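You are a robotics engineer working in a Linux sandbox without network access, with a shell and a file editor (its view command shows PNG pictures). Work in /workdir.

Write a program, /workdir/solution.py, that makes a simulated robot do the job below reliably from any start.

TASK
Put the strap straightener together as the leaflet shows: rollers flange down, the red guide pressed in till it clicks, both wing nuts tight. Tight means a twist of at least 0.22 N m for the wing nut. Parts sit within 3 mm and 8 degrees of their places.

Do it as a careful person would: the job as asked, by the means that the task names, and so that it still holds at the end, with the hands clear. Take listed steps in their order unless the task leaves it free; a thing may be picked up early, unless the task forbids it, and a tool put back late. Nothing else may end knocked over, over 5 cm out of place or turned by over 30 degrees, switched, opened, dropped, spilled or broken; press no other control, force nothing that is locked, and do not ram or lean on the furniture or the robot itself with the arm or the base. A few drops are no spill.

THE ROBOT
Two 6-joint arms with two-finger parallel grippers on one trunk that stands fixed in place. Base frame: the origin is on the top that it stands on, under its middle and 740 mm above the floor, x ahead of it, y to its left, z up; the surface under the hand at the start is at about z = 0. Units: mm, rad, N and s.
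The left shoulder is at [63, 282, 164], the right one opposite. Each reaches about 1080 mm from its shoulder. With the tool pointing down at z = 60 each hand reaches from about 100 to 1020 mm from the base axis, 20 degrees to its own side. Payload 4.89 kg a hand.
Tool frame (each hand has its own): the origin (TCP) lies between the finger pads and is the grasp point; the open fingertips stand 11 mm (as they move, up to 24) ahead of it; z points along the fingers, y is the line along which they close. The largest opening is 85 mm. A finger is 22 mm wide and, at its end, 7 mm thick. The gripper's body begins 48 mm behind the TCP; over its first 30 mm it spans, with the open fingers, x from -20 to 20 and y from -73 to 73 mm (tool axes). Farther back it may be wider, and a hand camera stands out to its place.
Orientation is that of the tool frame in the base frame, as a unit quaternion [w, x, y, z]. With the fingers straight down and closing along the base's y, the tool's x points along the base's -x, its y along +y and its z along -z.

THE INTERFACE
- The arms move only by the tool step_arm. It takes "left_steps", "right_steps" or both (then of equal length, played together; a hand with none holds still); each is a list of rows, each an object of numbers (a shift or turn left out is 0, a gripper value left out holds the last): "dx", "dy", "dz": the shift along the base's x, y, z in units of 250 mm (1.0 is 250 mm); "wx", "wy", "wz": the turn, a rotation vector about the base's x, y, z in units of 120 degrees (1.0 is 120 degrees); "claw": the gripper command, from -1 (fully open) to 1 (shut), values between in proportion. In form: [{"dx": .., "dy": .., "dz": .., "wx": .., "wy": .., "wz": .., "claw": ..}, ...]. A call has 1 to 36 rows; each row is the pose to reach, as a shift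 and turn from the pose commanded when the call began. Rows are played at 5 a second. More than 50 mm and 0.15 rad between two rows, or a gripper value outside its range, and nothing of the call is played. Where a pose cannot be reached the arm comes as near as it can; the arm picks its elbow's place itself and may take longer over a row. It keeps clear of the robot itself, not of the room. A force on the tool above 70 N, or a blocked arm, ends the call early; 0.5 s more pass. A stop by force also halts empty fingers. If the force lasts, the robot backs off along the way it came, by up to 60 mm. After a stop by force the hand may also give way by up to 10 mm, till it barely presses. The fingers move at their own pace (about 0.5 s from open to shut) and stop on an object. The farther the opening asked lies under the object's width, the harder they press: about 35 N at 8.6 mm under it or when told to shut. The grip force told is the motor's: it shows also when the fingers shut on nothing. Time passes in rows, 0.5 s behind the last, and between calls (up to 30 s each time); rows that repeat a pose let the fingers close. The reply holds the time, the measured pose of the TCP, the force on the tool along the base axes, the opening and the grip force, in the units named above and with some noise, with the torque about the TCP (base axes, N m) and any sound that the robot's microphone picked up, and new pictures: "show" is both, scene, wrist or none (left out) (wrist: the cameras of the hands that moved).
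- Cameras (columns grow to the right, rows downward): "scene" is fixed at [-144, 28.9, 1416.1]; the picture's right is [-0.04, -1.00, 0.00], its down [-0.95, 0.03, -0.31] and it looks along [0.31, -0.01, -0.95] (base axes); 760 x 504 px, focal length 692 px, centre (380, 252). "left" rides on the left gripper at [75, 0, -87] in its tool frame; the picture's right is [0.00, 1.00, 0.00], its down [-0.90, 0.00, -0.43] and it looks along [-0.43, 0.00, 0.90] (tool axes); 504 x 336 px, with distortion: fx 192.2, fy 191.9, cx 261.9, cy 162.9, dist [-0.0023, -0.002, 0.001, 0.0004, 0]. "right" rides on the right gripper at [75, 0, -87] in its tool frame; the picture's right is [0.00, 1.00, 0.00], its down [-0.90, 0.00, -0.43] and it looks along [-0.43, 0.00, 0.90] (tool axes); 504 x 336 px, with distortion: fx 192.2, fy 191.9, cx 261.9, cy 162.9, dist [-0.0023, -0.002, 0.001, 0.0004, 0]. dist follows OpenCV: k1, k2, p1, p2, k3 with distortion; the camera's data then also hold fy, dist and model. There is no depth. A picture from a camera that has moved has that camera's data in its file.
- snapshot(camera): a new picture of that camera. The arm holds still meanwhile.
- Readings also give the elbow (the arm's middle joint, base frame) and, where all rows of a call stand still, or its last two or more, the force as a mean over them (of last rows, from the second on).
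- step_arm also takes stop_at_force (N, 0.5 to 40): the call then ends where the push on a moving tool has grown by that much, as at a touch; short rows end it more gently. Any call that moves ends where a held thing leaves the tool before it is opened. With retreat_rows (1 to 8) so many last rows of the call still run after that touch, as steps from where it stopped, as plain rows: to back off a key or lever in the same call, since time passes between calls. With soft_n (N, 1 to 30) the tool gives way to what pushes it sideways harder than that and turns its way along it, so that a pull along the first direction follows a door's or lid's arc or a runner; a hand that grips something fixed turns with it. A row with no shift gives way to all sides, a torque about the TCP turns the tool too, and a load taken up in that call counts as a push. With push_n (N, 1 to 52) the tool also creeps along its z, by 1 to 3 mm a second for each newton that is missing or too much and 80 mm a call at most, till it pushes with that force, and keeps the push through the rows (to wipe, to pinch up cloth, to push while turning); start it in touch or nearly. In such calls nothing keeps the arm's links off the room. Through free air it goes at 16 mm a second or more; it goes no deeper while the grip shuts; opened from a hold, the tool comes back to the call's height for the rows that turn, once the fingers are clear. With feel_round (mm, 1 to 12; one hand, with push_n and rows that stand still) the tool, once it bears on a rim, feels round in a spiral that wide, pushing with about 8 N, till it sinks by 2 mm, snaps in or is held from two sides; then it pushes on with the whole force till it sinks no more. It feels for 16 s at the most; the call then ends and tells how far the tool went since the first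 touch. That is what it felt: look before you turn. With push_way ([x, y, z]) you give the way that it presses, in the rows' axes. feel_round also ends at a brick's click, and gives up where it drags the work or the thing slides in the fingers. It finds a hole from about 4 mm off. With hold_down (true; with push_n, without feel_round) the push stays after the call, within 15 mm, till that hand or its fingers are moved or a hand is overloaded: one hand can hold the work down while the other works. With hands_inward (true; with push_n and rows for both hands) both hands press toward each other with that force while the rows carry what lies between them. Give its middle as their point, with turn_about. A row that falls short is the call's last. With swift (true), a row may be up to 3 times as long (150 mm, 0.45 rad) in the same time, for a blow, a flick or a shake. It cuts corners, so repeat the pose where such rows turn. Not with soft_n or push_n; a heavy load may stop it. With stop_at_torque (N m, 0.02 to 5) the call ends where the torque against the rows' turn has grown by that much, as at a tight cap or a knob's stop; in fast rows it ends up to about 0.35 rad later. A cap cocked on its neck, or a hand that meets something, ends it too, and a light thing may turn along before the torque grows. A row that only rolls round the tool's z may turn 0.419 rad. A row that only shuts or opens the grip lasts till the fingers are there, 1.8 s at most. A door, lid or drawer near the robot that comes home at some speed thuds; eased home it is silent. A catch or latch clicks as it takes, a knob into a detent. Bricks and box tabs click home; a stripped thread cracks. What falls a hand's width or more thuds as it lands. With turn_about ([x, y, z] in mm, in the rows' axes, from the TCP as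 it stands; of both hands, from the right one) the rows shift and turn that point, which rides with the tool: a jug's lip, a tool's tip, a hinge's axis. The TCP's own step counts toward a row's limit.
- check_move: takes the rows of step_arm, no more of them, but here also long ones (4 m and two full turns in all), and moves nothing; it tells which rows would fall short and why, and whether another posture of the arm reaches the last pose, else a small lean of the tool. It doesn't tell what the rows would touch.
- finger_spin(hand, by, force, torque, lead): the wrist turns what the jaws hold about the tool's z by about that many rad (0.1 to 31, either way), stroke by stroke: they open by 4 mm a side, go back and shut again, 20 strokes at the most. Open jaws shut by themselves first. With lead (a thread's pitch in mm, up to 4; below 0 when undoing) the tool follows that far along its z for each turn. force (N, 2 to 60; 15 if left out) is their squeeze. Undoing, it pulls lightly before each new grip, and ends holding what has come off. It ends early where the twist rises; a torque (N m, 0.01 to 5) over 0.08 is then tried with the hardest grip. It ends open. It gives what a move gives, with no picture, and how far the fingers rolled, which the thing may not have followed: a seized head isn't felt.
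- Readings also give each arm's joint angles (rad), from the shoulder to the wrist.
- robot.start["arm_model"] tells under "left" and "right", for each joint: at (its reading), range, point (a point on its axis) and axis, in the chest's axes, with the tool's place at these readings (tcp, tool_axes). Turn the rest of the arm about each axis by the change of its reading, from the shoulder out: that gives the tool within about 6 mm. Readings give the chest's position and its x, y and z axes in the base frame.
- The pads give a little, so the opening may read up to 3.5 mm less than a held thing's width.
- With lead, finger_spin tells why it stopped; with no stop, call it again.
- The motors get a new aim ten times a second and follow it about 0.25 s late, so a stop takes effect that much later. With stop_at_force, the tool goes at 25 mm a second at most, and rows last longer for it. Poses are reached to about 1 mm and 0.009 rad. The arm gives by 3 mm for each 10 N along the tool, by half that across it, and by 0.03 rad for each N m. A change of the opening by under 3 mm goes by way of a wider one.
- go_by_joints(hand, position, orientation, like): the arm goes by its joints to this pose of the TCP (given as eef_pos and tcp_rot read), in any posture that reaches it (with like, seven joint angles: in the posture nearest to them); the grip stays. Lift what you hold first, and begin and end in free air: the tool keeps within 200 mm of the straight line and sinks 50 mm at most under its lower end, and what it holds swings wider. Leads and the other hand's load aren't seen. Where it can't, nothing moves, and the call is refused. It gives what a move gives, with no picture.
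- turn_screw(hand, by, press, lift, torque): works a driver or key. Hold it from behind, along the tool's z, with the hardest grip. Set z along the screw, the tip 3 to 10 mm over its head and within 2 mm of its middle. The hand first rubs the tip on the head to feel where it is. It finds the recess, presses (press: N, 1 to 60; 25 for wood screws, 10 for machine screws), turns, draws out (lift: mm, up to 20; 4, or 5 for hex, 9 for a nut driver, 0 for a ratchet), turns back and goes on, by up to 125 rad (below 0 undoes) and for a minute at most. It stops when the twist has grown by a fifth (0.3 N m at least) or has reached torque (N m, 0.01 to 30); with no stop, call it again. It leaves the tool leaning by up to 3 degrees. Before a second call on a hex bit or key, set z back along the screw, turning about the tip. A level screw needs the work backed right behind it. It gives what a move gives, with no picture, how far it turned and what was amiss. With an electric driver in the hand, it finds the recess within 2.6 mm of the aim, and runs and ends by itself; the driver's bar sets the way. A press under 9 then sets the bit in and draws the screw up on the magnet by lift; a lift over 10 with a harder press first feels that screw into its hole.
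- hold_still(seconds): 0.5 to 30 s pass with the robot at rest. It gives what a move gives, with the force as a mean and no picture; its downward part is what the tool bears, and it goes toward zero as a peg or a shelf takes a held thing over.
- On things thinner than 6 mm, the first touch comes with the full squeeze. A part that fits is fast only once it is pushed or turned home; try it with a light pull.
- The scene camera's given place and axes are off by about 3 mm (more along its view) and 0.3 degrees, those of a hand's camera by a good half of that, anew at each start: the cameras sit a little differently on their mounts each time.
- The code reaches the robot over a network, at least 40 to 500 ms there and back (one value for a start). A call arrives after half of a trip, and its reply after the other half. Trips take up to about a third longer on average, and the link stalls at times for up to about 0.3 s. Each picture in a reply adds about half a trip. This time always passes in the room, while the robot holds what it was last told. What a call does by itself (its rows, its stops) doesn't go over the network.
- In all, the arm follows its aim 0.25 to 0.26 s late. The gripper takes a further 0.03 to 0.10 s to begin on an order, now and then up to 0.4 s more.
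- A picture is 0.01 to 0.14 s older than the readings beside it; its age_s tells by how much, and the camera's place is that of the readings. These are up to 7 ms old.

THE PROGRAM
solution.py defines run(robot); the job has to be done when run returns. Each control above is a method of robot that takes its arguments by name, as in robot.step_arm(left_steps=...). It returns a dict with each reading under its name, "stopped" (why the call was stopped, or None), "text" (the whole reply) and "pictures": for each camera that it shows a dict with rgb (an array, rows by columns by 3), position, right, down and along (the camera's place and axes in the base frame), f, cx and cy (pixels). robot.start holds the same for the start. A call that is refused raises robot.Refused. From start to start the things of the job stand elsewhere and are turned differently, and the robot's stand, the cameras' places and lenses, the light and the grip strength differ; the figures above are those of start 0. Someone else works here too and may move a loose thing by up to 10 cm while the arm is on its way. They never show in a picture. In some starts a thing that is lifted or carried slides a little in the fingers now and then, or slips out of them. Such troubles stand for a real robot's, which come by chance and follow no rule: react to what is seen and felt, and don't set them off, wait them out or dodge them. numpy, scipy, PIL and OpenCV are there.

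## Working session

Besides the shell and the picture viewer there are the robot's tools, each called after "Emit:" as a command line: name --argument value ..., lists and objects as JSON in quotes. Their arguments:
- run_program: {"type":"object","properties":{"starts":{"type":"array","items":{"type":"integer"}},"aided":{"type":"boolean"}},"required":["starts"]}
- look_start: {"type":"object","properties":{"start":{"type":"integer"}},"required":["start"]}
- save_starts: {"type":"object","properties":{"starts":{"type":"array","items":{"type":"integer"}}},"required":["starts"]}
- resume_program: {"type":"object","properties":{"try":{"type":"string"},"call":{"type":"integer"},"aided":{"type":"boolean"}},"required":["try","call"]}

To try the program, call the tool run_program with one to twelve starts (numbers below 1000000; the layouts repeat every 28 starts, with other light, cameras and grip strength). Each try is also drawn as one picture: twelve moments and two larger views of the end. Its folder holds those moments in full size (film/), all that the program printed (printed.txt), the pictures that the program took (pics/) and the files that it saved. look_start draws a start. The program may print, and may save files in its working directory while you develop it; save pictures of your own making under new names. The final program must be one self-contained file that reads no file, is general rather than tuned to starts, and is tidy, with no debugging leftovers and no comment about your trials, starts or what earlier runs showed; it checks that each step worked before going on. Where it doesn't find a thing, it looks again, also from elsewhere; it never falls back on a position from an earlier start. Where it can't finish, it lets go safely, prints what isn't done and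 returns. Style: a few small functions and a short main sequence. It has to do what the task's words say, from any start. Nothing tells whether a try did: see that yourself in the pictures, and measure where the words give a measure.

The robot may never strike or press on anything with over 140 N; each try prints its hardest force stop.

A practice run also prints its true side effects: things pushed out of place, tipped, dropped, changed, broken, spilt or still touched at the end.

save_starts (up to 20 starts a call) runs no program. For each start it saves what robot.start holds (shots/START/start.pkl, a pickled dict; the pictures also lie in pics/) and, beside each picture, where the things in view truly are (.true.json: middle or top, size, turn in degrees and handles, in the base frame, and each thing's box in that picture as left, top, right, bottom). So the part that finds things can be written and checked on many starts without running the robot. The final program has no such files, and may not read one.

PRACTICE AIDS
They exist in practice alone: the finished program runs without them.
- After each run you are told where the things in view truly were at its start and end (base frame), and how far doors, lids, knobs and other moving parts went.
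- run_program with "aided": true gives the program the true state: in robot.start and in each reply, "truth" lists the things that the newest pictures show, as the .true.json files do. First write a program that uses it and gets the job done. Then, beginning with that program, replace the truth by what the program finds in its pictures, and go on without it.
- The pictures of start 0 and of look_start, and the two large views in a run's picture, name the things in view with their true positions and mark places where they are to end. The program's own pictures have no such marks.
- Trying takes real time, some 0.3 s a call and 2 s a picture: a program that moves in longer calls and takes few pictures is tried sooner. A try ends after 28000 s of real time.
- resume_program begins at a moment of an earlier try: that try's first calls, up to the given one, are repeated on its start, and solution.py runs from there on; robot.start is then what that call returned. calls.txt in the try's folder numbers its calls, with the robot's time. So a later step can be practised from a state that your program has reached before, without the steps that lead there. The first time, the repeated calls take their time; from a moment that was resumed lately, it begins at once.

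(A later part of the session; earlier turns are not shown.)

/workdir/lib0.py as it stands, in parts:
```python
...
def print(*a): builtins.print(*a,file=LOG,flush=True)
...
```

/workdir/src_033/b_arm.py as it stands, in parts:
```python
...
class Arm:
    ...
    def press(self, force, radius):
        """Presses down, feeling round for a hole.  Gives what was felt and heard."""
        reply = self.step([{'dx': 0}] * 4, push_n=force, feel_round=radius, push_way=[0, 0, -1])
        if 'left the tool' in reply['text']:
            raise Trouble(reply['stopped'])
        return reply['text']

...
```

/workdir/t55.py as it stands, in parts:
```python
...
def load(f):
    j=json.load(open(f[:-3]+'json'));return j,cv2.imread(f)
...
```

```bash
cd /workdir && ls runs/033_start65/pics | head -6; cat > /tmp/seq.py <<'E'
import sys,json,glob,numpy as np
for s in sys.argv[1:]:
    d=f'runs/033_start{s}'
    print('==',s)
    fs=sorted(glob.glob(d+'/pics/*.json'))
    out=[]
    for f in fs:
        j=json.load(open(f))
        p=j.get('position')
        out.append(f.split('/')[-1][:-5].replace('_left','L').replace('_right','R')+':'+','.join(str(int(v)) for v in p))
    print('  '.join(out))
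E
python /tmp/seq.py 59 60 65
```

```text
000_left.json
000_left.png
000_right.json
000_right.png
000_scene.json
000_scene.png
== 59
000L:431,239,372  000R:445,-211,382  000_scene:-65,43,984  008L:328,174,490  012L:292,-28,216  016L:241,11,257  020L:202,-40,220  024L:254,-78,256  028L:468,290,487  031L:343,462,309  035L:291,290,309  039L:288,120,306  042L:289,-49,308  046L:289,-219,309  054L:328,283,212  061L:325,282,169  070L:220,82,214  076L:219,81,214  083L:310,309,213  090L:308,311,168  098L:231,52,213  106L:231,54,287  109L:295,-29,219  113L:243,12,257  116L:205,-41,218  120L:257,-78,257  127L:178,-18,156  141L:259,-162,286  145L:294,-28,220  148L:244,9,258  151L:204,-40,217  155L:256,-79,258  161L:208,-185,199  165L:332,-231,197  171L:206,-243,161  189L:231,77,209  192L:255,-77,259  196L:204,-42,217  199L:244,11,258  202L:295,-28,217  208L:275,140,198  211L:381,213,198  218L:309,209,164  225L:215,44,212  232L:215,41,212  239L:273,324,212  245L:271,325,170  252L:191,11,213  258L:191,13,212  264L:265,356,212  271L:261,350,169  278L:223,-12,213  286L:219,-10,213  292L:287,359,222  301L:283,366,182  310L:225,-55,225  317L:226,-57,226  324L:225,-56,302  327L:294,-28,217  330L:243,10,257  333L:206,-38,218  336L:255,-78,258  343L:356,86,172  352L:361,61,129  361L:135,15,195  368L:134,19,195  377L:302,-204,201  387L:293,-200,158  395L:207,-10,226  403L:206,-10,225  412L:144,158,172  421L:135,159,129  430L:275,42,197  437L:274,41,194  446L:127,-139,172  456L:139,-142,108  464L:180,-5,178  470L:182,-6,178  480L:375,268,190  486L:373,269,147  494L:373,266,289  497L:294,-27,216  501L:246,11,258  504L:206,-40,218  507L:255,-80,259  513L:396,195,189  519L:397,195,147  527L:203,-167,215  533L:201,-161,213  537L:201,-161,289  540L:256,-81,257  543L:205,-40,218  546L:244,9,258  549L:293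,-29,218  556L:211,21,172  565L:201,17,130  573L:347,79,196  581L:347,82,195  591L:366,-255,191  597L:364,-255,147  604L:236,-72,211  609L:239,-73,214  616L:245,-228,178  625L:243,-235,138  633L:138,61,198  640L:138,63,193  647L:139,64,270  650L:255,-79,259  653L:206,-38,218  656L:243,9,258  659L:295,-26,218  665L:380,45,185  671L:380,44,144  679L:242,30,213  685L:245,31,212  689L:244,31,287  692L:293,-28,217  695L:244,10,259  698L:203,-39,217  701L:255,-79,258  707L:65,-107,198  710L:186,-150,198  716L:139,-92,138  723L:254,-32,212  808L:237,116,213  814L:45,-265,186  820L:47,-263,140  829L:265,-202,215  912L:206,-136,213  916L:206,-136,288  919L:254,-77,258  922L:203,-41,219  925L:241,10,258  928L:292,-28,218
== 60
000L:398,396,394  000R:472,-119,360  000_scene:49,-74,1073  007L:327,174,486  011L:310,-25,220  015L:265,23,257  019L:219,-15,218  022L:256,-66,256  027L:468,305,487  030L:345,473,306  034L:289,304,311  037L:288,136,309  041L:290,-35,304  044L:290,-208,307  052L:170,191,212  059L:141,197,169  068L:264,99,213  076L:263,103,211  083L:158,168,223  092L:167,168,180  102L:324,13,229  110L:320,13,226  120L:155,198,224  129L:162,194,180  138L:297,-9,225  146L:296,-9,226  159R:269,23,258  162R:218,-16,216  165R:258,-65,257  169R:309,-26,218  173R:152,214,219  183R:183,194,174  190R:342,-89,210  197R:342,-90,213  204R:176,208,211  210R:183,223,168  218R:309,-115,213  226R:312,-116,212  230R:313,-113,288  233R:306,-29,217  236R:256,-65,257  240R:216,-19,217  243R:266,24,259  250R:95,-83,187  256R:97,-82,147  263R:179,30,213  270R:174,32,211  277R:221,-3,148  286R:202,0,107  294R:201,1,253  297R:309,-27,216  300R:258,-68,257  304R:219,-15,217  307R:267,21,258  313R:119,22,199  323R:122,36,158  331R:230,13,223  338R:232,11,227  347R:208,84,189  353R:206,86,144  361R:217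,-104,216  368R:223,-106,211  375R:351,-307,189  381R:351,-306,145  388R:283,-138,213  395R:285,-140,214  401R:368,189,186  407R:367,190,146  414R:185,-132,211  422R:181,-137,212  426R:180,-139,286  429R:269,23,257  433R:216,-18,218  436R:257,-67,257  439R:307,-26,219  445R:108,-249,202  455R:101,-252,157  463R:248,18,226  469R:248,17,226  479R:291,-306,190  485R:289,-304,146  492R:203,-153,212  498R:200,-153,213  505R:331,-248,199  511R:329,-253,152  518R:264,14,213  526R:266,10,209  530R:267,10,288  533R:306,-27,217  536R:257,-65,258  539R:219,-17,217  542R:265,22,257  549R:404,-127,186  555R:400,-124,141  562R:255,-106,214  570R:256,-110,207  575R:256,-110,286  578R:307,-28,218  581R:257,-67,257  584R:218,-14,217  587R:266,21,256  592R:376,44,199  596R:289,142,197  602R:285,125,138  609R:364,52,212  671R:219,25,213  676R:146,-80,197  679R:119,-208,197  685R:138,-198,142  693R:343,-141,212  752R:281,-197,213  756R:284,-195,287  759R:303,-30,218  762R:254,-65,256  766R:216,-18,216  769R:266,24,259
== 65
000L:548,342,382  000R:436,-234,438  000_scene:-60,-70,1046  007L:329,173,486  011L:194,-22,220  015L:143,16,257  018L:105,-33,218  022L:152,-74,258  026L:468,297,488  029L:343,463,310  033L:289,301,307  036L:290,126,306  040L:291,-43,307  043L:290,-214,309  051L:134,198,213  057L:145,205,170  066L:71,59,211  074L:72,59,214  081L:211,243,212  087L:201,245,169  096L:172,61,213  106L:172,64,213  113L:205,233,223  122L:215,236,182  131L:167,-2,225  140L:166,-1,227  150L:159,260,224  162R:195,-21,217  165R:157,-72,258  168R:107,-33,217  172R:144,17,258  178R:228,226,182  186R:221,-73,225  194R:226,-74,225  204R:216,250,223  213R:255,238,168  221R:214,-126,211  227R:214,-127,212  231R:215,-129,287  234R:195,-22,217  237R:159,-71,258  241R:107,-32,219  244R:146,16,256  251R:274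,190,189  257R:271,191,146  264R:73,61,212  271R:66,57,208  277R:220,49,189  283R:221,49,146  291R:134,58,213  297R:131,58,209  303R:266,243,189  309R:265,245,146  317R:131,-114,211  326R:128,-118,211  332R:150,-259,200  341R:138,-262,158  350R:119,-56,225  357R:117,-60,222  366R:259,288,171  375R:256,293,129  384R:56,-133,194  389R:58,-129,194  398R:60,-130,194  404R:60,-130,193  409R:58,-129,194  427R:251,299,272  430R:197,-23,218  433R:159,-70,257  436R:108,-33,218  439R:147,17,257  447R:264,294,171  456R:258,299,129  464R:57,-133,195  471R:58,-131,192  476R:60,-130,194  482R:61,-131,194  487R:60,-128,193  494R:53,-140,191  500R:54,-141,270  503R:148,18,257  506R:107,-32,219  509R:159,-70,258  512R:198,-22,218  518R:216,-263,200  528R:216,-272,159  536R:129,8,226  543R:127,9,226  552R:303,-247,190  558R:303,-248,146  566R:123,-169,211  571R:125,-168,213  577R:309,-182,197  583R:309,-185,153  590R:148,9,214  597R:146,10,212  601R:145,11,287  604R:197,-23,219  607R:158,-72,257  610R:108,-32,217  613R:146,17,258  620R:380,-134,186  626R:383,-135,143  633R:166,-112,213  638R:165,-113,212  642R:165,-113,286  645R:197,-21,218  648R:158,-71,258  652R:106,-30,216  655R:147,16,259  661R:113,-165,197  665R:102,-114,181  671R:98,-114,139  678R:234,65,210  767R:93,15,211  778L:96,-259,186  784L:95,-259,140  792L:153,-195,212  879L:105,-115,214  883L:105,-116,287  886L:156,-73,258  889L:104,-33,217  893L:144,16,258  896L:194,-22,217
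```

```bash
cd /workdir && cat > /tmp/m.py <<'E'
import sys,glob,cv2,numpy as np
out,d=sys.argv[1],sys.argv[2]
ims=[]
for n in sys.argv[3:]:
    f=glob.glob(f'runs/{d}/pics/{n}_*.png')[0]
    im=cv2.imread(f); cv2.putText(im,n,(5,20),0,0.7,(0,255,255),2); ims.append(im)
while len(ims)%3: ims.append(np.zeros_like(ims[0]))
cv2.imwrite(out,np.vstack([np.hstack(ims[i:i+3]) for i in range(0,len(ims),3)]))
E
python /tmp/m.py v/s65.png 033_start65 366 375 384 389 409 427 447 456 464 471 487 494
python /tmp/m.py v/s60.png 033_start60 263 270 277 286 294 297 313 323 331
python /tmp/m.py v/s59.png 033_start59 098 106 127 141 161 171 480 486 494 513 519 527
```

```text
(no output)
```

View /workdir/v/s65.png

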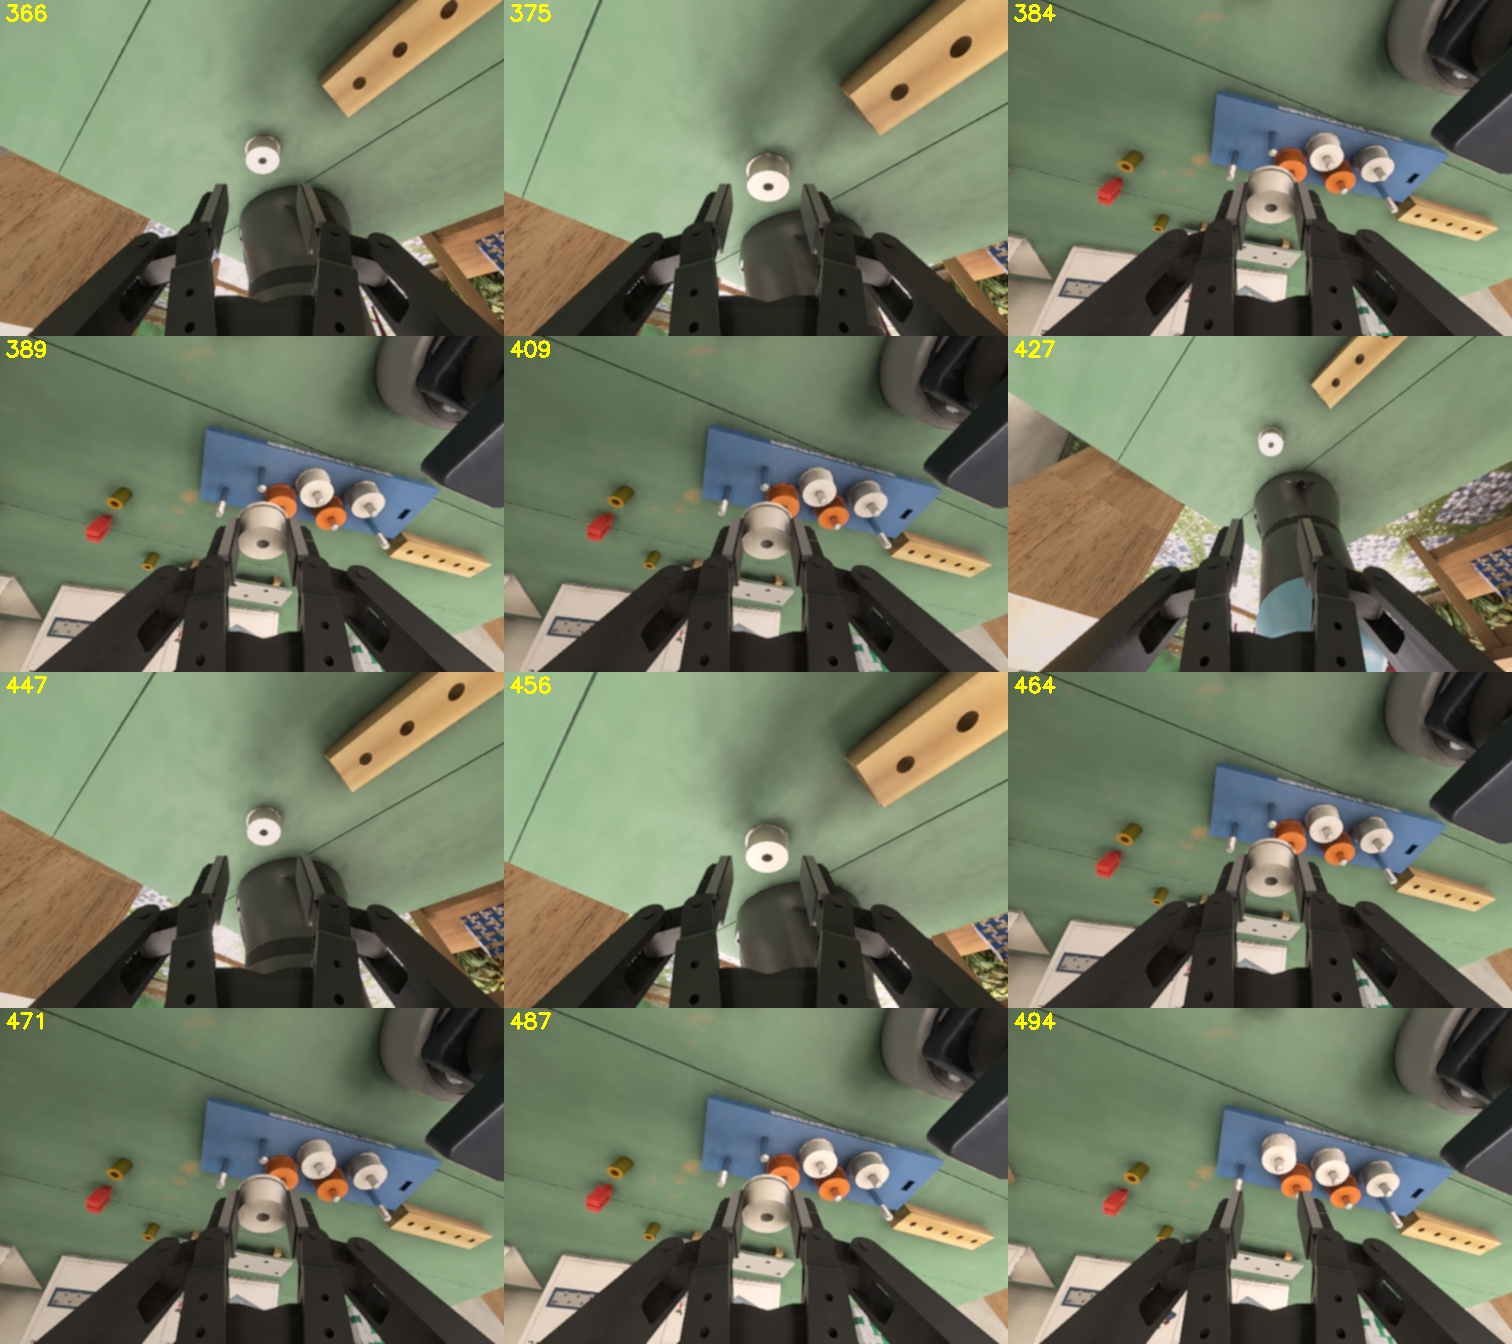

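View /workdir/v/s60.png

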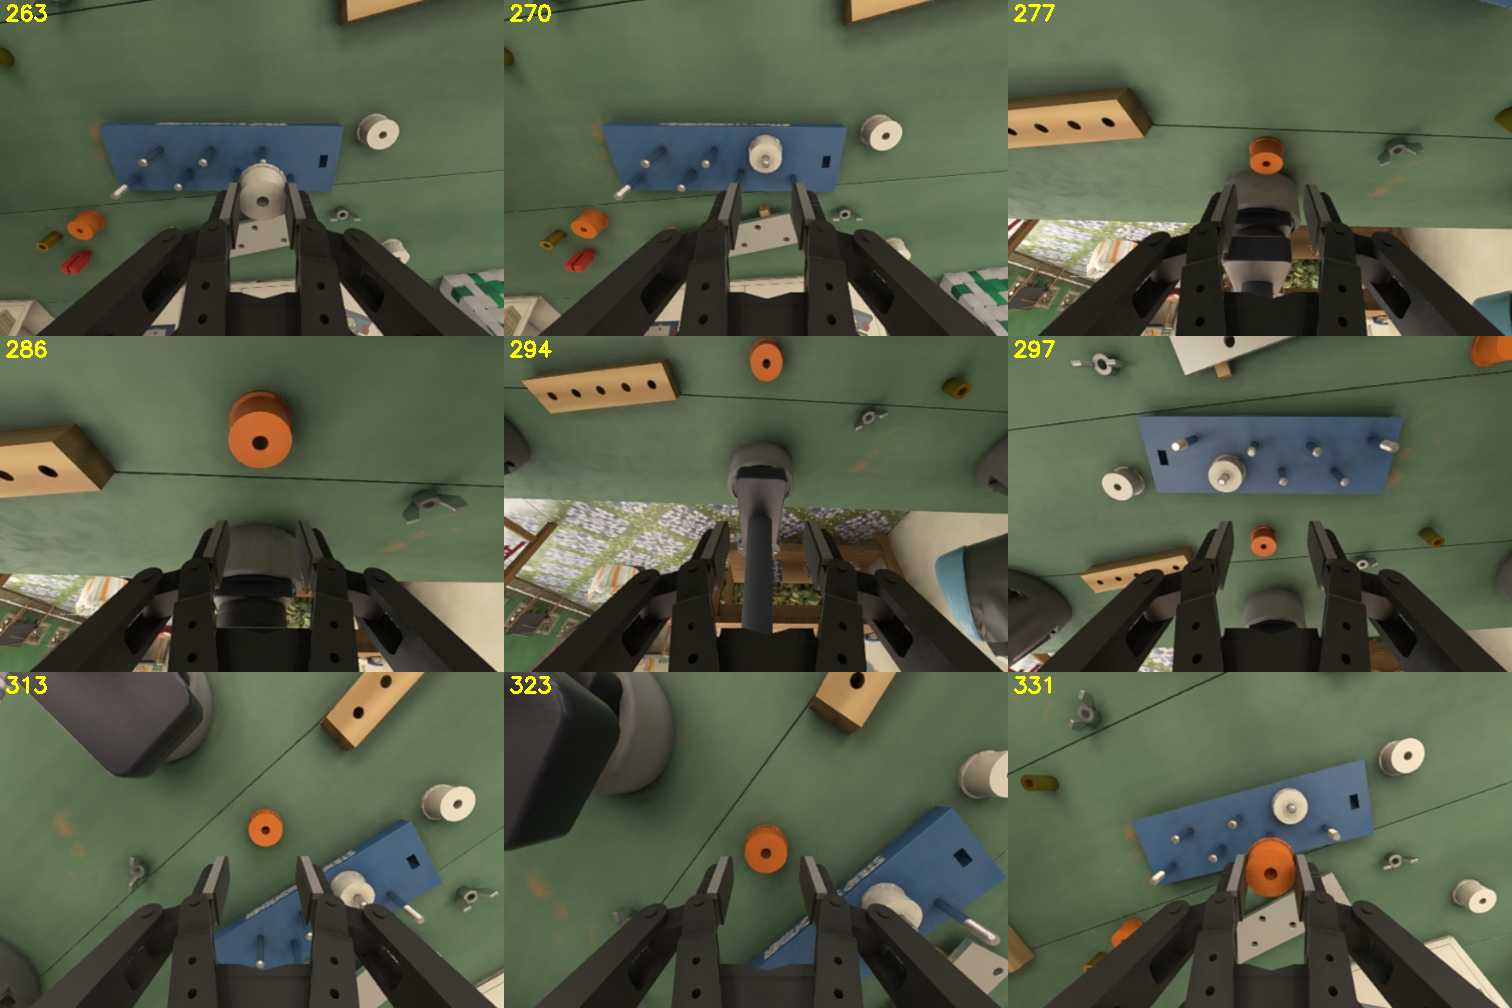

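View /workdir/v/s59.png

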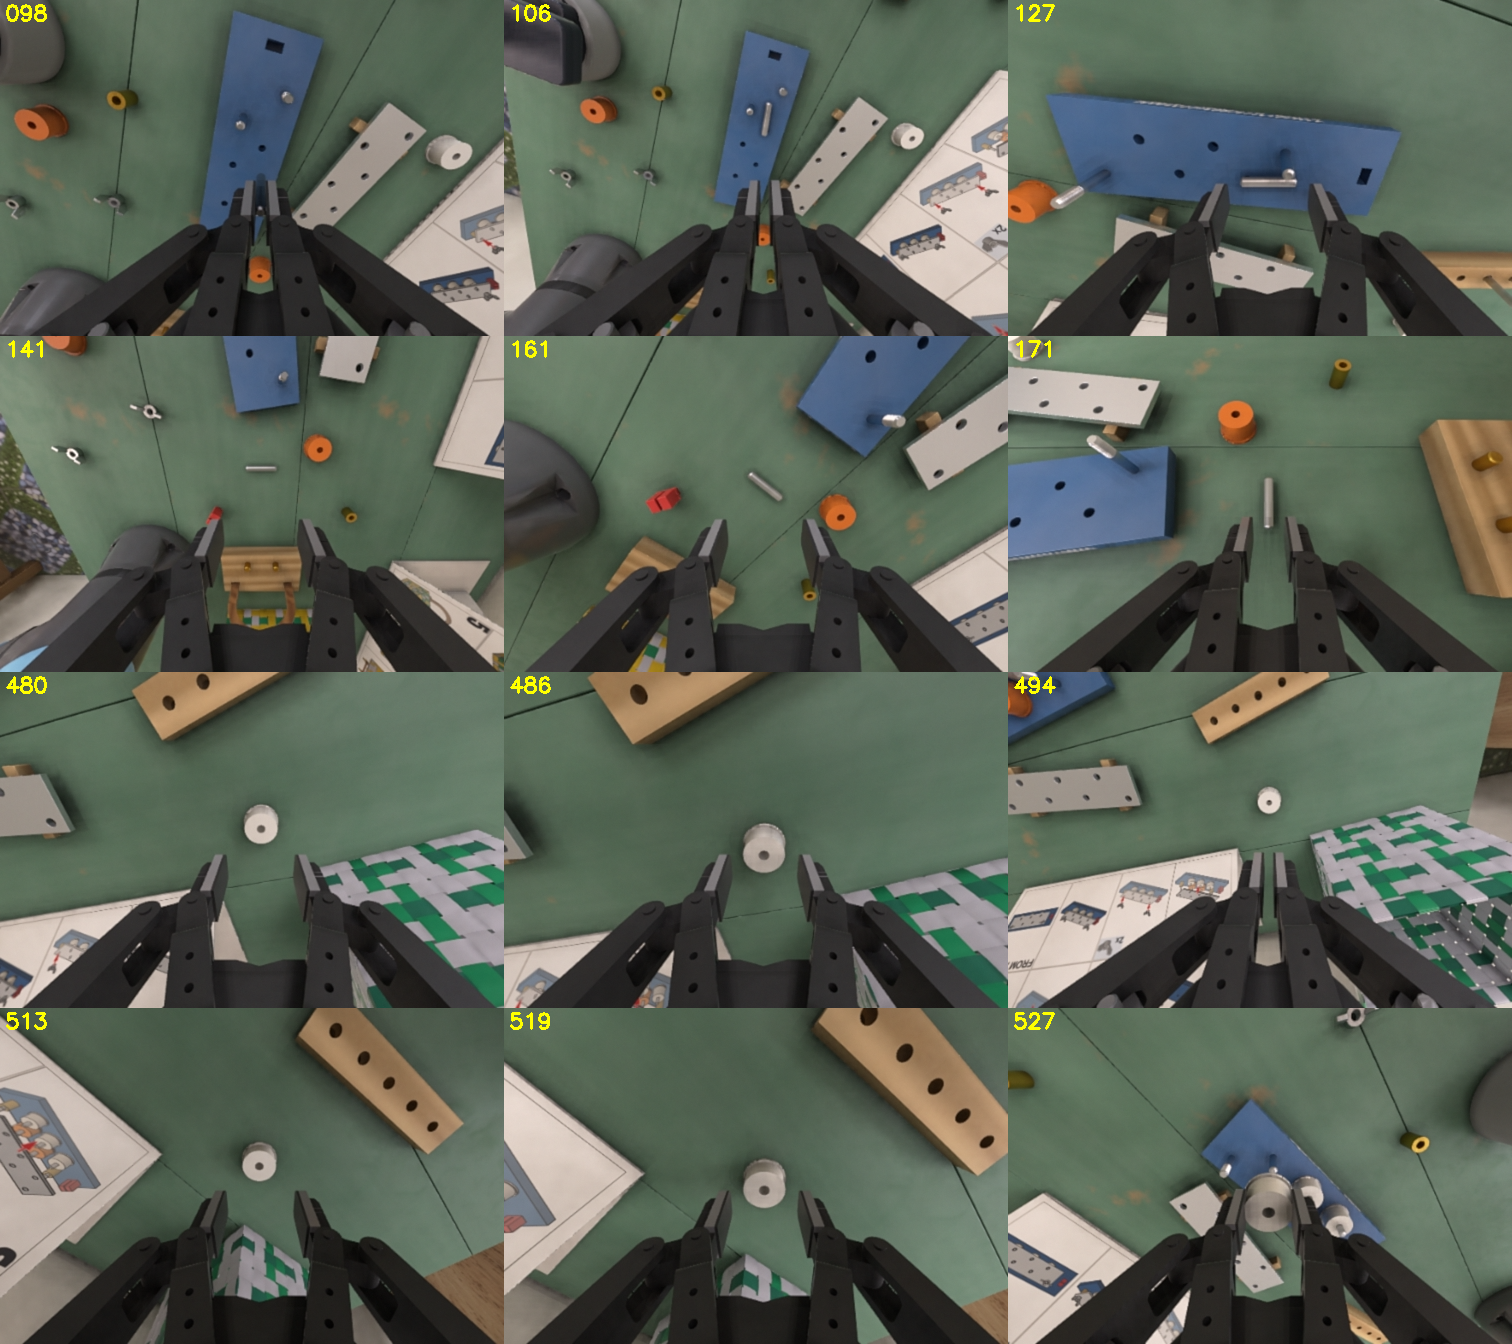

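```bash
cd /workdir && cat mk; ls src; python - <<'E'
import glob
d='runs/033_start65'
pics=sorted(f.split('/')[-1] for f in glob.glob(d+'/pics/*.png') if not f.split('/')[-1].startswith('000'))
calls=[l.split() for l in open(d+'/calls.txt')]
snaps=[c for c in calls if c[-1]=='snapshot']
print(len(pics),len(snaps))
m={c[0]:p for c,p in zip(snaps,pics)}
on=False
for c in calls:
    p=m.get(c[0],'')
    if p.startswith('366'): on=True
    if on: print(*c,p)
    if p.startswith('494'): break
E
```

```text
#!/bin/sh
cd /workdir; cat src/a_head.py src/b_arm.py src/c_see.py src/c_bench.py src/d_job.py > final.py; cp final.py solution.py; for f in "$@"; do cat src/$f.py >> solution.py; done; (cd /tmp; python3 -c "import sys;sys.path.insert(0,'/workdir');import solution"); date
a_head.py
b_arm.py
c_aid.py
c_bench.py
c_see.py
d_job.py
t_drop.py
t_nut.py
t_park.py
t_x.py
z_dev.py
121 121
325 510.9 s snapshot 366_right.png
326 511.9 s check_move 
327 512.0 s check_move 
328 512.3 s check_move 
329 512.4 s check_move 
330 513.3 s step_arm 
331 513.4 s check_move 
332 513.5 s check_move 
333 515.0 s step_arm 
334 515.1 s snapshot 375_right.png
335 517.3 s step_arm 
336 520.0 s step_arm 
337 521.5 s step_arm 
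338 521.7 s check_move 
339 523.5 s step_arm 
340 523.6 s check_move 
341 528.3 s step_arm 
342 528.4 s snapshot 384_right.png
343 530.9 s step_arm 
344 548.9 s step_arm 
345 549.0 s check_move 
346 550.4 s step_arm 
347 550.6 s snapshot 389_right.png
348 553.0 s step_arm 
349 555.1 s step_arm 
350 557.1 s step_arm 
351 559.2 s step_arm 
352 577.1 s step_arm 
353 577.2 s check_move 
354 578.6 s step_arm 
355 578.7 s snapshot 398_right.png
356 581.2 s step_arm 
357 599.2 s step_arm 
358 599.4 s check_move 
359 600.8 s step_arm 
360 600.9 s snapshot 404_right.png
361 603.4 s step_arm 
362 621.5 s step_arm 
363 621.6 s check_move 
364 623.0 s step_arm 
365 623.1 s snapshot 409_right.png
366 625.6 s step_arm 
367 643.6 s step_arm 
368 643.7 s check_move 
369 645.1 s step_arm 
370 645.3 s check_move 
371 646.7 s step_arm 
372 646.8 s check_move 
373 651.4 s step_arm 
374 653.2 s step_arm 
375 654.3 s step_arm 
376 654.4 s check_move 
377 656.2 s step_arm 
378 656.3 s check_move 
379 656.5 s check_move 
380 656.6 s check_move 
381 657.8 s step_arm 
382 657.9 s snapshot 427_right.png
383 658.2 s check_move 
384 661.6 s step_arm 
385 661.8 s snapshot 430_right.png
386 662.0 s check_move 
387 665.9 s step_arm 
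388 666.0 s snapshot 433_right.png
389 666.3 s check_move 
390 670.3 s step_arm 
391 670.4 s snapshot 436_right.png
392 670.7 s check_move 
393 674.5 s step_arm 
394 674.7 s snapshot 439_right.png
395 682.5 s check_move 
396 682.6 s check_move 
397 683.6 s step_arm 
398 683.7 s check_move 
399 691.6 s step_arm 
400 692.4 s step_arm 
401 692.5 s snapshot 447_right.png
402 693.8 s check_move 
403 693.9 s check_move 
404 694.0 s check_move 
405 694.2 s check_move 
406 695.0 s step_arm 
407 695.1 s check_move 
408 695.2 s check_move 
409 696.7 s step_arm 
410 696.8 s snapshot 456_right.png
411 699.0 s step_arm 
412 701.9 s step_arm 
413 703.4 s step_arm 
414 703.5 s check_move 
415 705.4 s step_arm 
416 705.5 s check_move 
417 710.2 s step_arm 
418 710.4 s snapshot 464_right.png
419 712.8 s step_arm 
420 714.8 s step_arm 
421 732.8 s step_arm 
422 733.0 s check_move 
423 734.4 s step_arm 
424 734.5 s snapshot 471_right.png
425 737.1 s step_arm 
426 755.1 s step_arm 
427 755.2 s check_move 
428 756.7 s step_arm 
429 756.8 s snapshot 476_right.png
430 759.2 s step_arm 
431 777.0 s step_arm 
432 777.1 s check_move 
433 778.6 s step_arm 
434 778.7 s snapshot 482_right.png
435 781.1 s step_arm 
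436 799.1 s step_arm 
437 799.2 s check_move 
438 800.7 s step_arm 
439 800.8 s snapshot 487_right.png
440 803.2 s step_arm 
441 824.0 s step_arm 
442 826.2 s step_arm 
443 826.3 s check_move 
444 828.1 s step_arm 
445 828.3 s snapshot 494_right.png
```

```bash
cd /workdir && cat src/z_dev.py | head -70; cat > src/t_probe.py <<'E'


def run(robot):
    arm = Arm(robot, 'right')

    def show(tag, reply):
        print(tag, 'pose', arm.pose.round(2), 'open', arm.opening, reply.get('right_contact_force'))
        for t in reply.get('truth') or []:
            s = str(t)
            if any(k in s for k in ('roller', 'axle', 'base')):
                print('    ', s[:230])
    show('start', robot.start)
    show('snap', robot.snapshot(camera='right'))
    robot.snapshot(camera='scene')
    print(arm.press(10, 4))
    show('pressed', robot.snapshot(camera='right'))
    robot.snapshot(camera='scene')
E
./mk t_probe
```

```text
import pickle,sys,time
LOG=open('log.txt','w');DATA=[];CLOCK=[0];B=[]
def log(*a): print('%6.1f'%CLOCK[0],*a,file=LOG,flush=True)
def f1(a): return np.round(np.r_[a[:3],np.degrees(a[3:])],1).tolist()
def ds(t): return '%s(%.0f,%.0f,%.0f y%.0f t%.0f s%.0f) %.2f'%(t.kind.name[:3],*t.pose[:3],*np.degrees(t.pose[3:]),np.degrees(t.spin),t.score)+' LEANS'*t.leans
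def caller():
    f=sys._getframe(2);out=[]
    while f:
        n=f.f_code.co_name
        if n not in ('run','_run','<module>','<lambda>','<genexpr>','<listcomp>','wrapped','fill','mount','bring','w','assemble','deliver') and f.f_code.co_filename.endswith('solution.py'): out.append(n)
        f=f.f_back
    return '/'.join(out[::-1])
class Spy:
    def __init__(s,r): s.r=r;s.start=r.start;s.Refused=r.Refused;s.last={};s.checks=0
    def __getattr__(s,name):
        def wrapped(**k):
            o=getattr(s.r,name)(**k);CLOCK[0]=o.get('clock',CLOCK[0])
            if name=='check_move': s.checks+=1;return o
            if name=='snapshot':
                h=k['camera'];p=dict(o['pictures'][h]);p['rgb']=cv2.imencode('.png',p['rgb'])[1];b=B[0]
                DATA.append(dict(tag=caller(),hand=h,pic=p,truth=o.get('truth'),reply=s.last,clock=CLOCK[0],mount=b.arm.mount.copy(),base=b.base and b.base.pose.copy(),filled=[x.filled for x in b.seats]))
                held=[(t['name'],np.round(to_local(b.arm.pose,np.array(t['centre'])),1).tolist(),t['tilt']) for t in o.get('truth') or [] if np.linalg.norm(to_local(b.arm.pose,np.array(t['centre']))-[0,0,-20])<25]
                log('PIC',len(DATA)-1,caller(),f1(b.arm.pose),*held);return o
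            s.last={a:b for a,b in o.items() if a!='pictures'}
            h=B[0].arm.name if name=='hold_still' else 'left' if 'left_steps' in k else 'right'
            opts={a:b for a,b in k.items() if not a.endswith('_steps') and a not in ('push_way','hand')}
            extra=[l for l in o['text'].split('\n') if not l.startswith(('clock','left_','right_','chest','stopped in','stops so','hardest','head pan')) and 'joints allow' not in l]
            if o['stopped'] or extra or set(opts)-{'stop_at_force'} or 'pick_up/grip' in caller():
                log(h[0],caller(),opts,o[h+'_eef_pos'],'w',o[h+'_width'],'F',o[h+'_contact_force'],(o['stopped'] or '').replace('the commanded pose is now the measured one',''),*extra,'T',o[h+'_torque'])
            return o
        return wrapped
def spy(owner,name,after):
    f=getattr(owner,name) if owner else globals()[name]
    def w(*a,**k): r=f(*a,**k);after(r,*a);return r
    setattr(owner,name,w) if owner else globals().update({name:w})
spy(Bench,'__init__',lambda r,b,*a:B.append(b))
spy(Trouble,'__init__',lambda r,t,*a:log('TROUBLE',caller(),*a))
def _p(m,b,part,seat): log('PLAN',ds(part),b.arm.name,'seat' if m.seat else 'RELAY',f1(m.pick),f1(m.place),'w',m.grasp.width,'cost %.0f'%m.cost,'checks',b.robot.checks);b.robot.checks=0
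spy(None,'plan',_p)
spy(Bench,'calibrate',lambda r,b:log('CALIB',b.arm.name,round(r,2),b.arm.mount.round(1),f1(b.base.pose)))
spy(Bench,'track_base',lambda r,b,*a:log('TRACK',r,round(b.base.score,2),f1(b.base.pose)))
spy(Bench,'shows',lambda r,b,s,v:log('SHOWS',s.kind.name,b.seats.index(s),len(v),r) if not r or len(v)==1 else 0)
spy(Bench,'on_base',lambda r,b,*a:log('ONBASE',ds(r),to_local(b.base.pose,r.pose[:3]).round(1)))
spy(Bench,'on_cover',lambda r,b,*a:r and log('ONCOVER',ds(r),to_local(b.base.pose,r.pose[:3]).round(1)))
spy(Bench,'survey',lambda r,b:log('SURVEY',''.join('01s'[bool(s.filled)+2*s.started] for s in b.seats),*map(ds,b.strays),'cpu %.0f'%time.process_time()))
spy(Bench,'update',lambda r,b,v,k=None:k or log('THINGS',*[ds(t) for t in b.things]))
spy(None,'fit',lambda r,t,*a:caller()=='pick_up' and log('FINE',ds(r),np.round(r.pose-t.pose,2)[[0,1,3]]))
_run=run
def run(robot):
    try: _run(Spy(robot))
    finally: pickle.dump(DATA,open('data.pkl','wb'));log('END cpu %.0f'%time.process_time())
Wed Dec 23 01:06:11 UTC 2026
```

Emit:
resume_program --try "033_start65" --call 343 --aided true

```text
start 65: the program ran to its end; ended at 550 s after 5 calls; force stops 0; side effects: mill roller is still touched; picture: runs/034_start65/film.png
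truly, at the start (base frame, mm): straightener base middle [150.0, -27.0, 30.0], turned -83.0 degrees; roller middle [265.0, 320.0, 11.0], turned -93.0 degrees; roller middle [282.0, 10.0, 11.0], turned -141.0 degrees; roller middle [324.0, 140.0, 11.0], turned -44.0 degrees; roller middle [181.0, -243.0, 11.0], turned 59.0 degrees; brass spacer middle [243.0, -237.0, 11.0], turned 102.0 degrees; brass spacer middle [358.0, -198.0, 11.0], turned 35.0 degrees; cover plate middle [377.0, -60.0, 17.0], turned -88.0 degrees; wing nut middle [36.0, -157.0, 10.0], turned -55.0 degrees; wing nut middle [23.0, -239.0, 10.0], turned 164.0 degrees; strap guide middle [297.0, -259.0, 17.0], turned 85.0 degrees; woven hamper middle [600.0, 400.0, 90.0], turned -85.0 degrees; leaflet middle [580.0, -130.0, 133.0], turned -84.0 degrees; plate rest middle [377.0, -60.0, 7.0], turned -88.0 degrees; basket handle middle [260.0, -465.0, 65.0], turned -90.0 degrees
truly, at the end (base frame, mm): straightener base middle [149.0, -27.0, 30.0], turned -83.0 degrees; axle middle [145.0, -96.0, 30.0], turned -94.0 degrees; roller middle [138.0, -41.0, 29.0], turned -98.0 degrees; roller middle [161.0, -10.0, 29.0], turned -176.0 degrees; axle middle [138.0, -41.0, 30.0], turned -67.0 degrees; roller middle [131.0, 15.0, 29.0], turned -45.0 degrees; axle middle [161.0, -10.0, 30.0], turned -73.0 degrees; roller middle [168.0, -66.0, 29.0], turned 27.0 degrees; axle middle [131.0, 15.0, 30.0], turned -37.0 degrees; roller middle [148.0, -94.0, 63.0], turned 1.0 degrees; brass spacer middle [243.0, -237.0, 11.0], turned 102.0 degrees; brass spacer middle [358.0, -198.0, 11.0], turned 35.0 degrees; cover plate middle [377.0, -60.0, 17.0], turned -88.0 degrees; wing nut middle [36.0, -157.0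, 10.0], turned -55.0 degrees; wing nut middle [23.0, -239.0, 10.0], turned 164.0 degrees; strap guide middle [297.0, -259.0, 17.0], turned 85.0 degrees
-37.0, 'tilt': 0, 'foot_top_z': [7.0, 53.0]}
     {'name': 'roller', 'centre': [147.0, -96.0, 75.0], 'size': [36.0, 34.0, 21.0], 'yaw': 1.0, 'tilt': 0, 'foot_top_z': [64.0, 86.0]}
clock: 549.3
left_eef_pos: [-156.5, 316.1, 716.6]
left_tcp_rot: [0.0, 0.868, 0.496, 0.0]
left_contact_force: [-0.4, 0.2, -0.2]
left_mean force: [0.05, 0.02, 0.07]
left_torque: [0.02, -0.01, -0.03]
left_width: 22.4
left_gripper_force: 0.1
left_joint angles: [2.101, -0.066, 0.0, 0.4, 0.332, 1.571, -0.002]
left_elbow: [68.6, 448.0, 586.0]
right_eef_pos: [142.3, -96.4, 85.5]
right_tcp_rot: [0.095, -0.187, 0.978, 0.02]
right_contact_force: [-0.9, -1.0, 8.0]
right_mean force: [-0.37, -0.2, 7.46]
right_torque: [-0.06, -0.03, 0.0]
right_width: 32.0
right_gripper_force: 39.9
right_joint angles: [0.993, -0.253, 0.0, 2.58, 2.487, 1.679, 0.607]
right_elbow: [-6.9, -503.5, 576.9]
right joints allow a turn about the tool's z of: [2.443, -3.665]
the right tool went since the first touch: [0.7, 0.8, 0.0]
chest position: [0.1, 0.1, 164.0]
chest axes: [[1.0, 0.0, 0.0], [0.0, 1.0, 0.0], [0.0, 0.0, 1.0]]
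pressed pose [142.3  -96.4   85.5    0.38   0.19] open 32.0 None
     {'name': 'straightener base', 'centre': [149.0, -27.0, 30.0], 'size': [255.0, 80.0, 60.0], 'yaw': -83.0, 'tilt': 0, 'foot_top_z': [0.0, 60.0]}
     {'name': 'axle', 'centre': [145.0, -96.0, 30.0], 'size': [8.0, 8.0, 46.0], 'yaw': -94.0, 'tilt': 1, 'foot_top_z': [7.0, 53.0]}
     {'name': 'roller', 'centre': [138.0, -41.0, 29.0], 'size': [36.0, 34.0, 21.0], 'yaw': -98.0, 'tilt': 0, 'foot_top_z': [18.0, 39.0]}
     {'name': 'roller', 'centre': [161.0, -10.0, 29.0], 'size': [36.0, 34.0, 21.0], 'yaw': -176.0, 'tilt': 0, 'foot_top_z': [18.0, 39.0]}
     {'name': 'axle', 'centre': [138.0, -41.0, 30.0], 'size': [8.0, 8.0, 46.0], 'yaw': -67.0, 'tilt': 0, 'foot_top_z': [7.0, 53.0]}
     {'name': 'roller', 'centre': [131.0, 15.0, 29.0], 'size': [36.0, 34.0, 21.0], 'yaw': -45.0, 'tilt': 0, 'foot_top_z': [18.0, 39.0]}
     {'name': 'axle', 'centre': [161.0, -10.0, 30.0], 'size': [8.0, 8.0, 46.0], 'yaw': -73.0, 'tilt': 0, 'foot_top_z': [7.0, 53.0]}
     {'name': 'roller', 'centre': [168.0, -66.0, 29.0], 'size': [36.0, 34.0, 21.0], 'yaw': 27.0, 'tilt': 0, 'foot_top_z': [18.0, 39.0]}
     {'name': 'axle', 'centre': [131.0, 15.0, 30.0], 'size': [8.0, 8.0, 46.0], 'yaw': -37.0, 'tilt': 0, 'foot_top_z': [7.0, 53.0]}
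     {'name': 'roller', 'centre': [148.0, -94.0, 63.0], 'size': [36.0, 34.0, 21.0], 'yaw': 1.0, 'tilt': 1, 'foot_top_z': [53.0, 74.0]}
```

```bash
cd /workdir && cp validated_033.py solution.py
```

```text
(no output)
```

```bash
cd /workdir; cmp solution.py validated_033.py && echo restored; grep -v -E "^(left_|chest)" runs/034_start65/printed.txt | cut -c1-200 | grep -v -E "\[(138|161|131|168)\.0" 
```

```text
restored
start pose [140.9  -98.1   96.9    0.38   0.19] open 32.0 [-0.5, 0.7, 0.0]
     {'name': 'straightener base', 'centre': [149.0, -27.0, 30.0], 'size': [255.0, 80.0, 60.0], 'yaw': -83.0, 'tilt': 0, 'foot_top_z': [0.0, 60.0]}
     {'name': 'axle holder', 'centre': [184.0, 203.0, 10.0], 'size': [160.0, 36.0, 20.0], 'yaw': -88.0, 'tilt': 0, 'foot_top_z': [0.0, 20.0]}
snap pose [140.9  -98.1   96.9    0.38   0.19] open 32.0 None
     {'name': 'straightener base', 'centre': [149.0, -27.0, 30.0], 'size': [255.0, 80.0, 60.0], 'yaw': -83.0, 'tilt': 0, 'foot_top_z': [0.0, 60.0]}
     {'name': 'axle', 'centre': [144.0, -97.0, 30.0], 'size': [8.0, 8.0, 46.0], 'yaw': -95.0, 'tilt': 0, 'foot_top_z': [7.0, 53.0]}
     {'name': 'roller', 'centre': [147.0, -96.0, 75.0], 'size': [36.0, 34.0, 21.0], 'yaw': 1.0, 'tilt': 0, 'foot_top_z': [64.0, 86.0]}
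clock: 549.3
right_eef_pos: [142.3, -96.4, 85.5]
right_tcp_rot: [0.095, -0.187, 0.978, 0.02]
right_contact_force: [-0.9, -1.0, 8.0]
right_mean force: [-0.37, -0.2, 7.46]
right_torque: [-0.06, -0.03, 0.0]
right_width: 32.0
right_gripper_force: 39.9
right_joint angles: [0.993, -0.253, 0.0, 2.58, 2.487, 1.679, 0.607]
right_elbow: [-6.9, -503.5, 576.9]
right joints allow a turn about the tool's z of: [2.443, -3.665]
the right tool went since the first touch: [0.7, 0.8, 0.0]
pressed pose [142.3  -96.4   85.5    0.38   0.19] open 32.0 None
     {'name': 'straightener base', 'centre': [149.0, -27.0, 30.0], 'size': [255.0, 80.0, 60.0], 'yaw': -83.0, 'tilt': 0, 'foot_top_z': [0.0, 60.0]}
     {'name': 'axle', 'centre': [145.0, -96.0, 30.0], 'size': [8.0, 8.0, 46.0], 'yaw': -94.0, 'tilt': 1, 'foot_top_z': [7.0, 53.0]}
     {'name': 'roller', 'centre': [148.0, -94.0, 63.0], 'size': [36.0, 34.0, 21.0], 'yaw': 1.0, 'tilt': 1, 'foot_top_z': [53.0, 74.0]}
```

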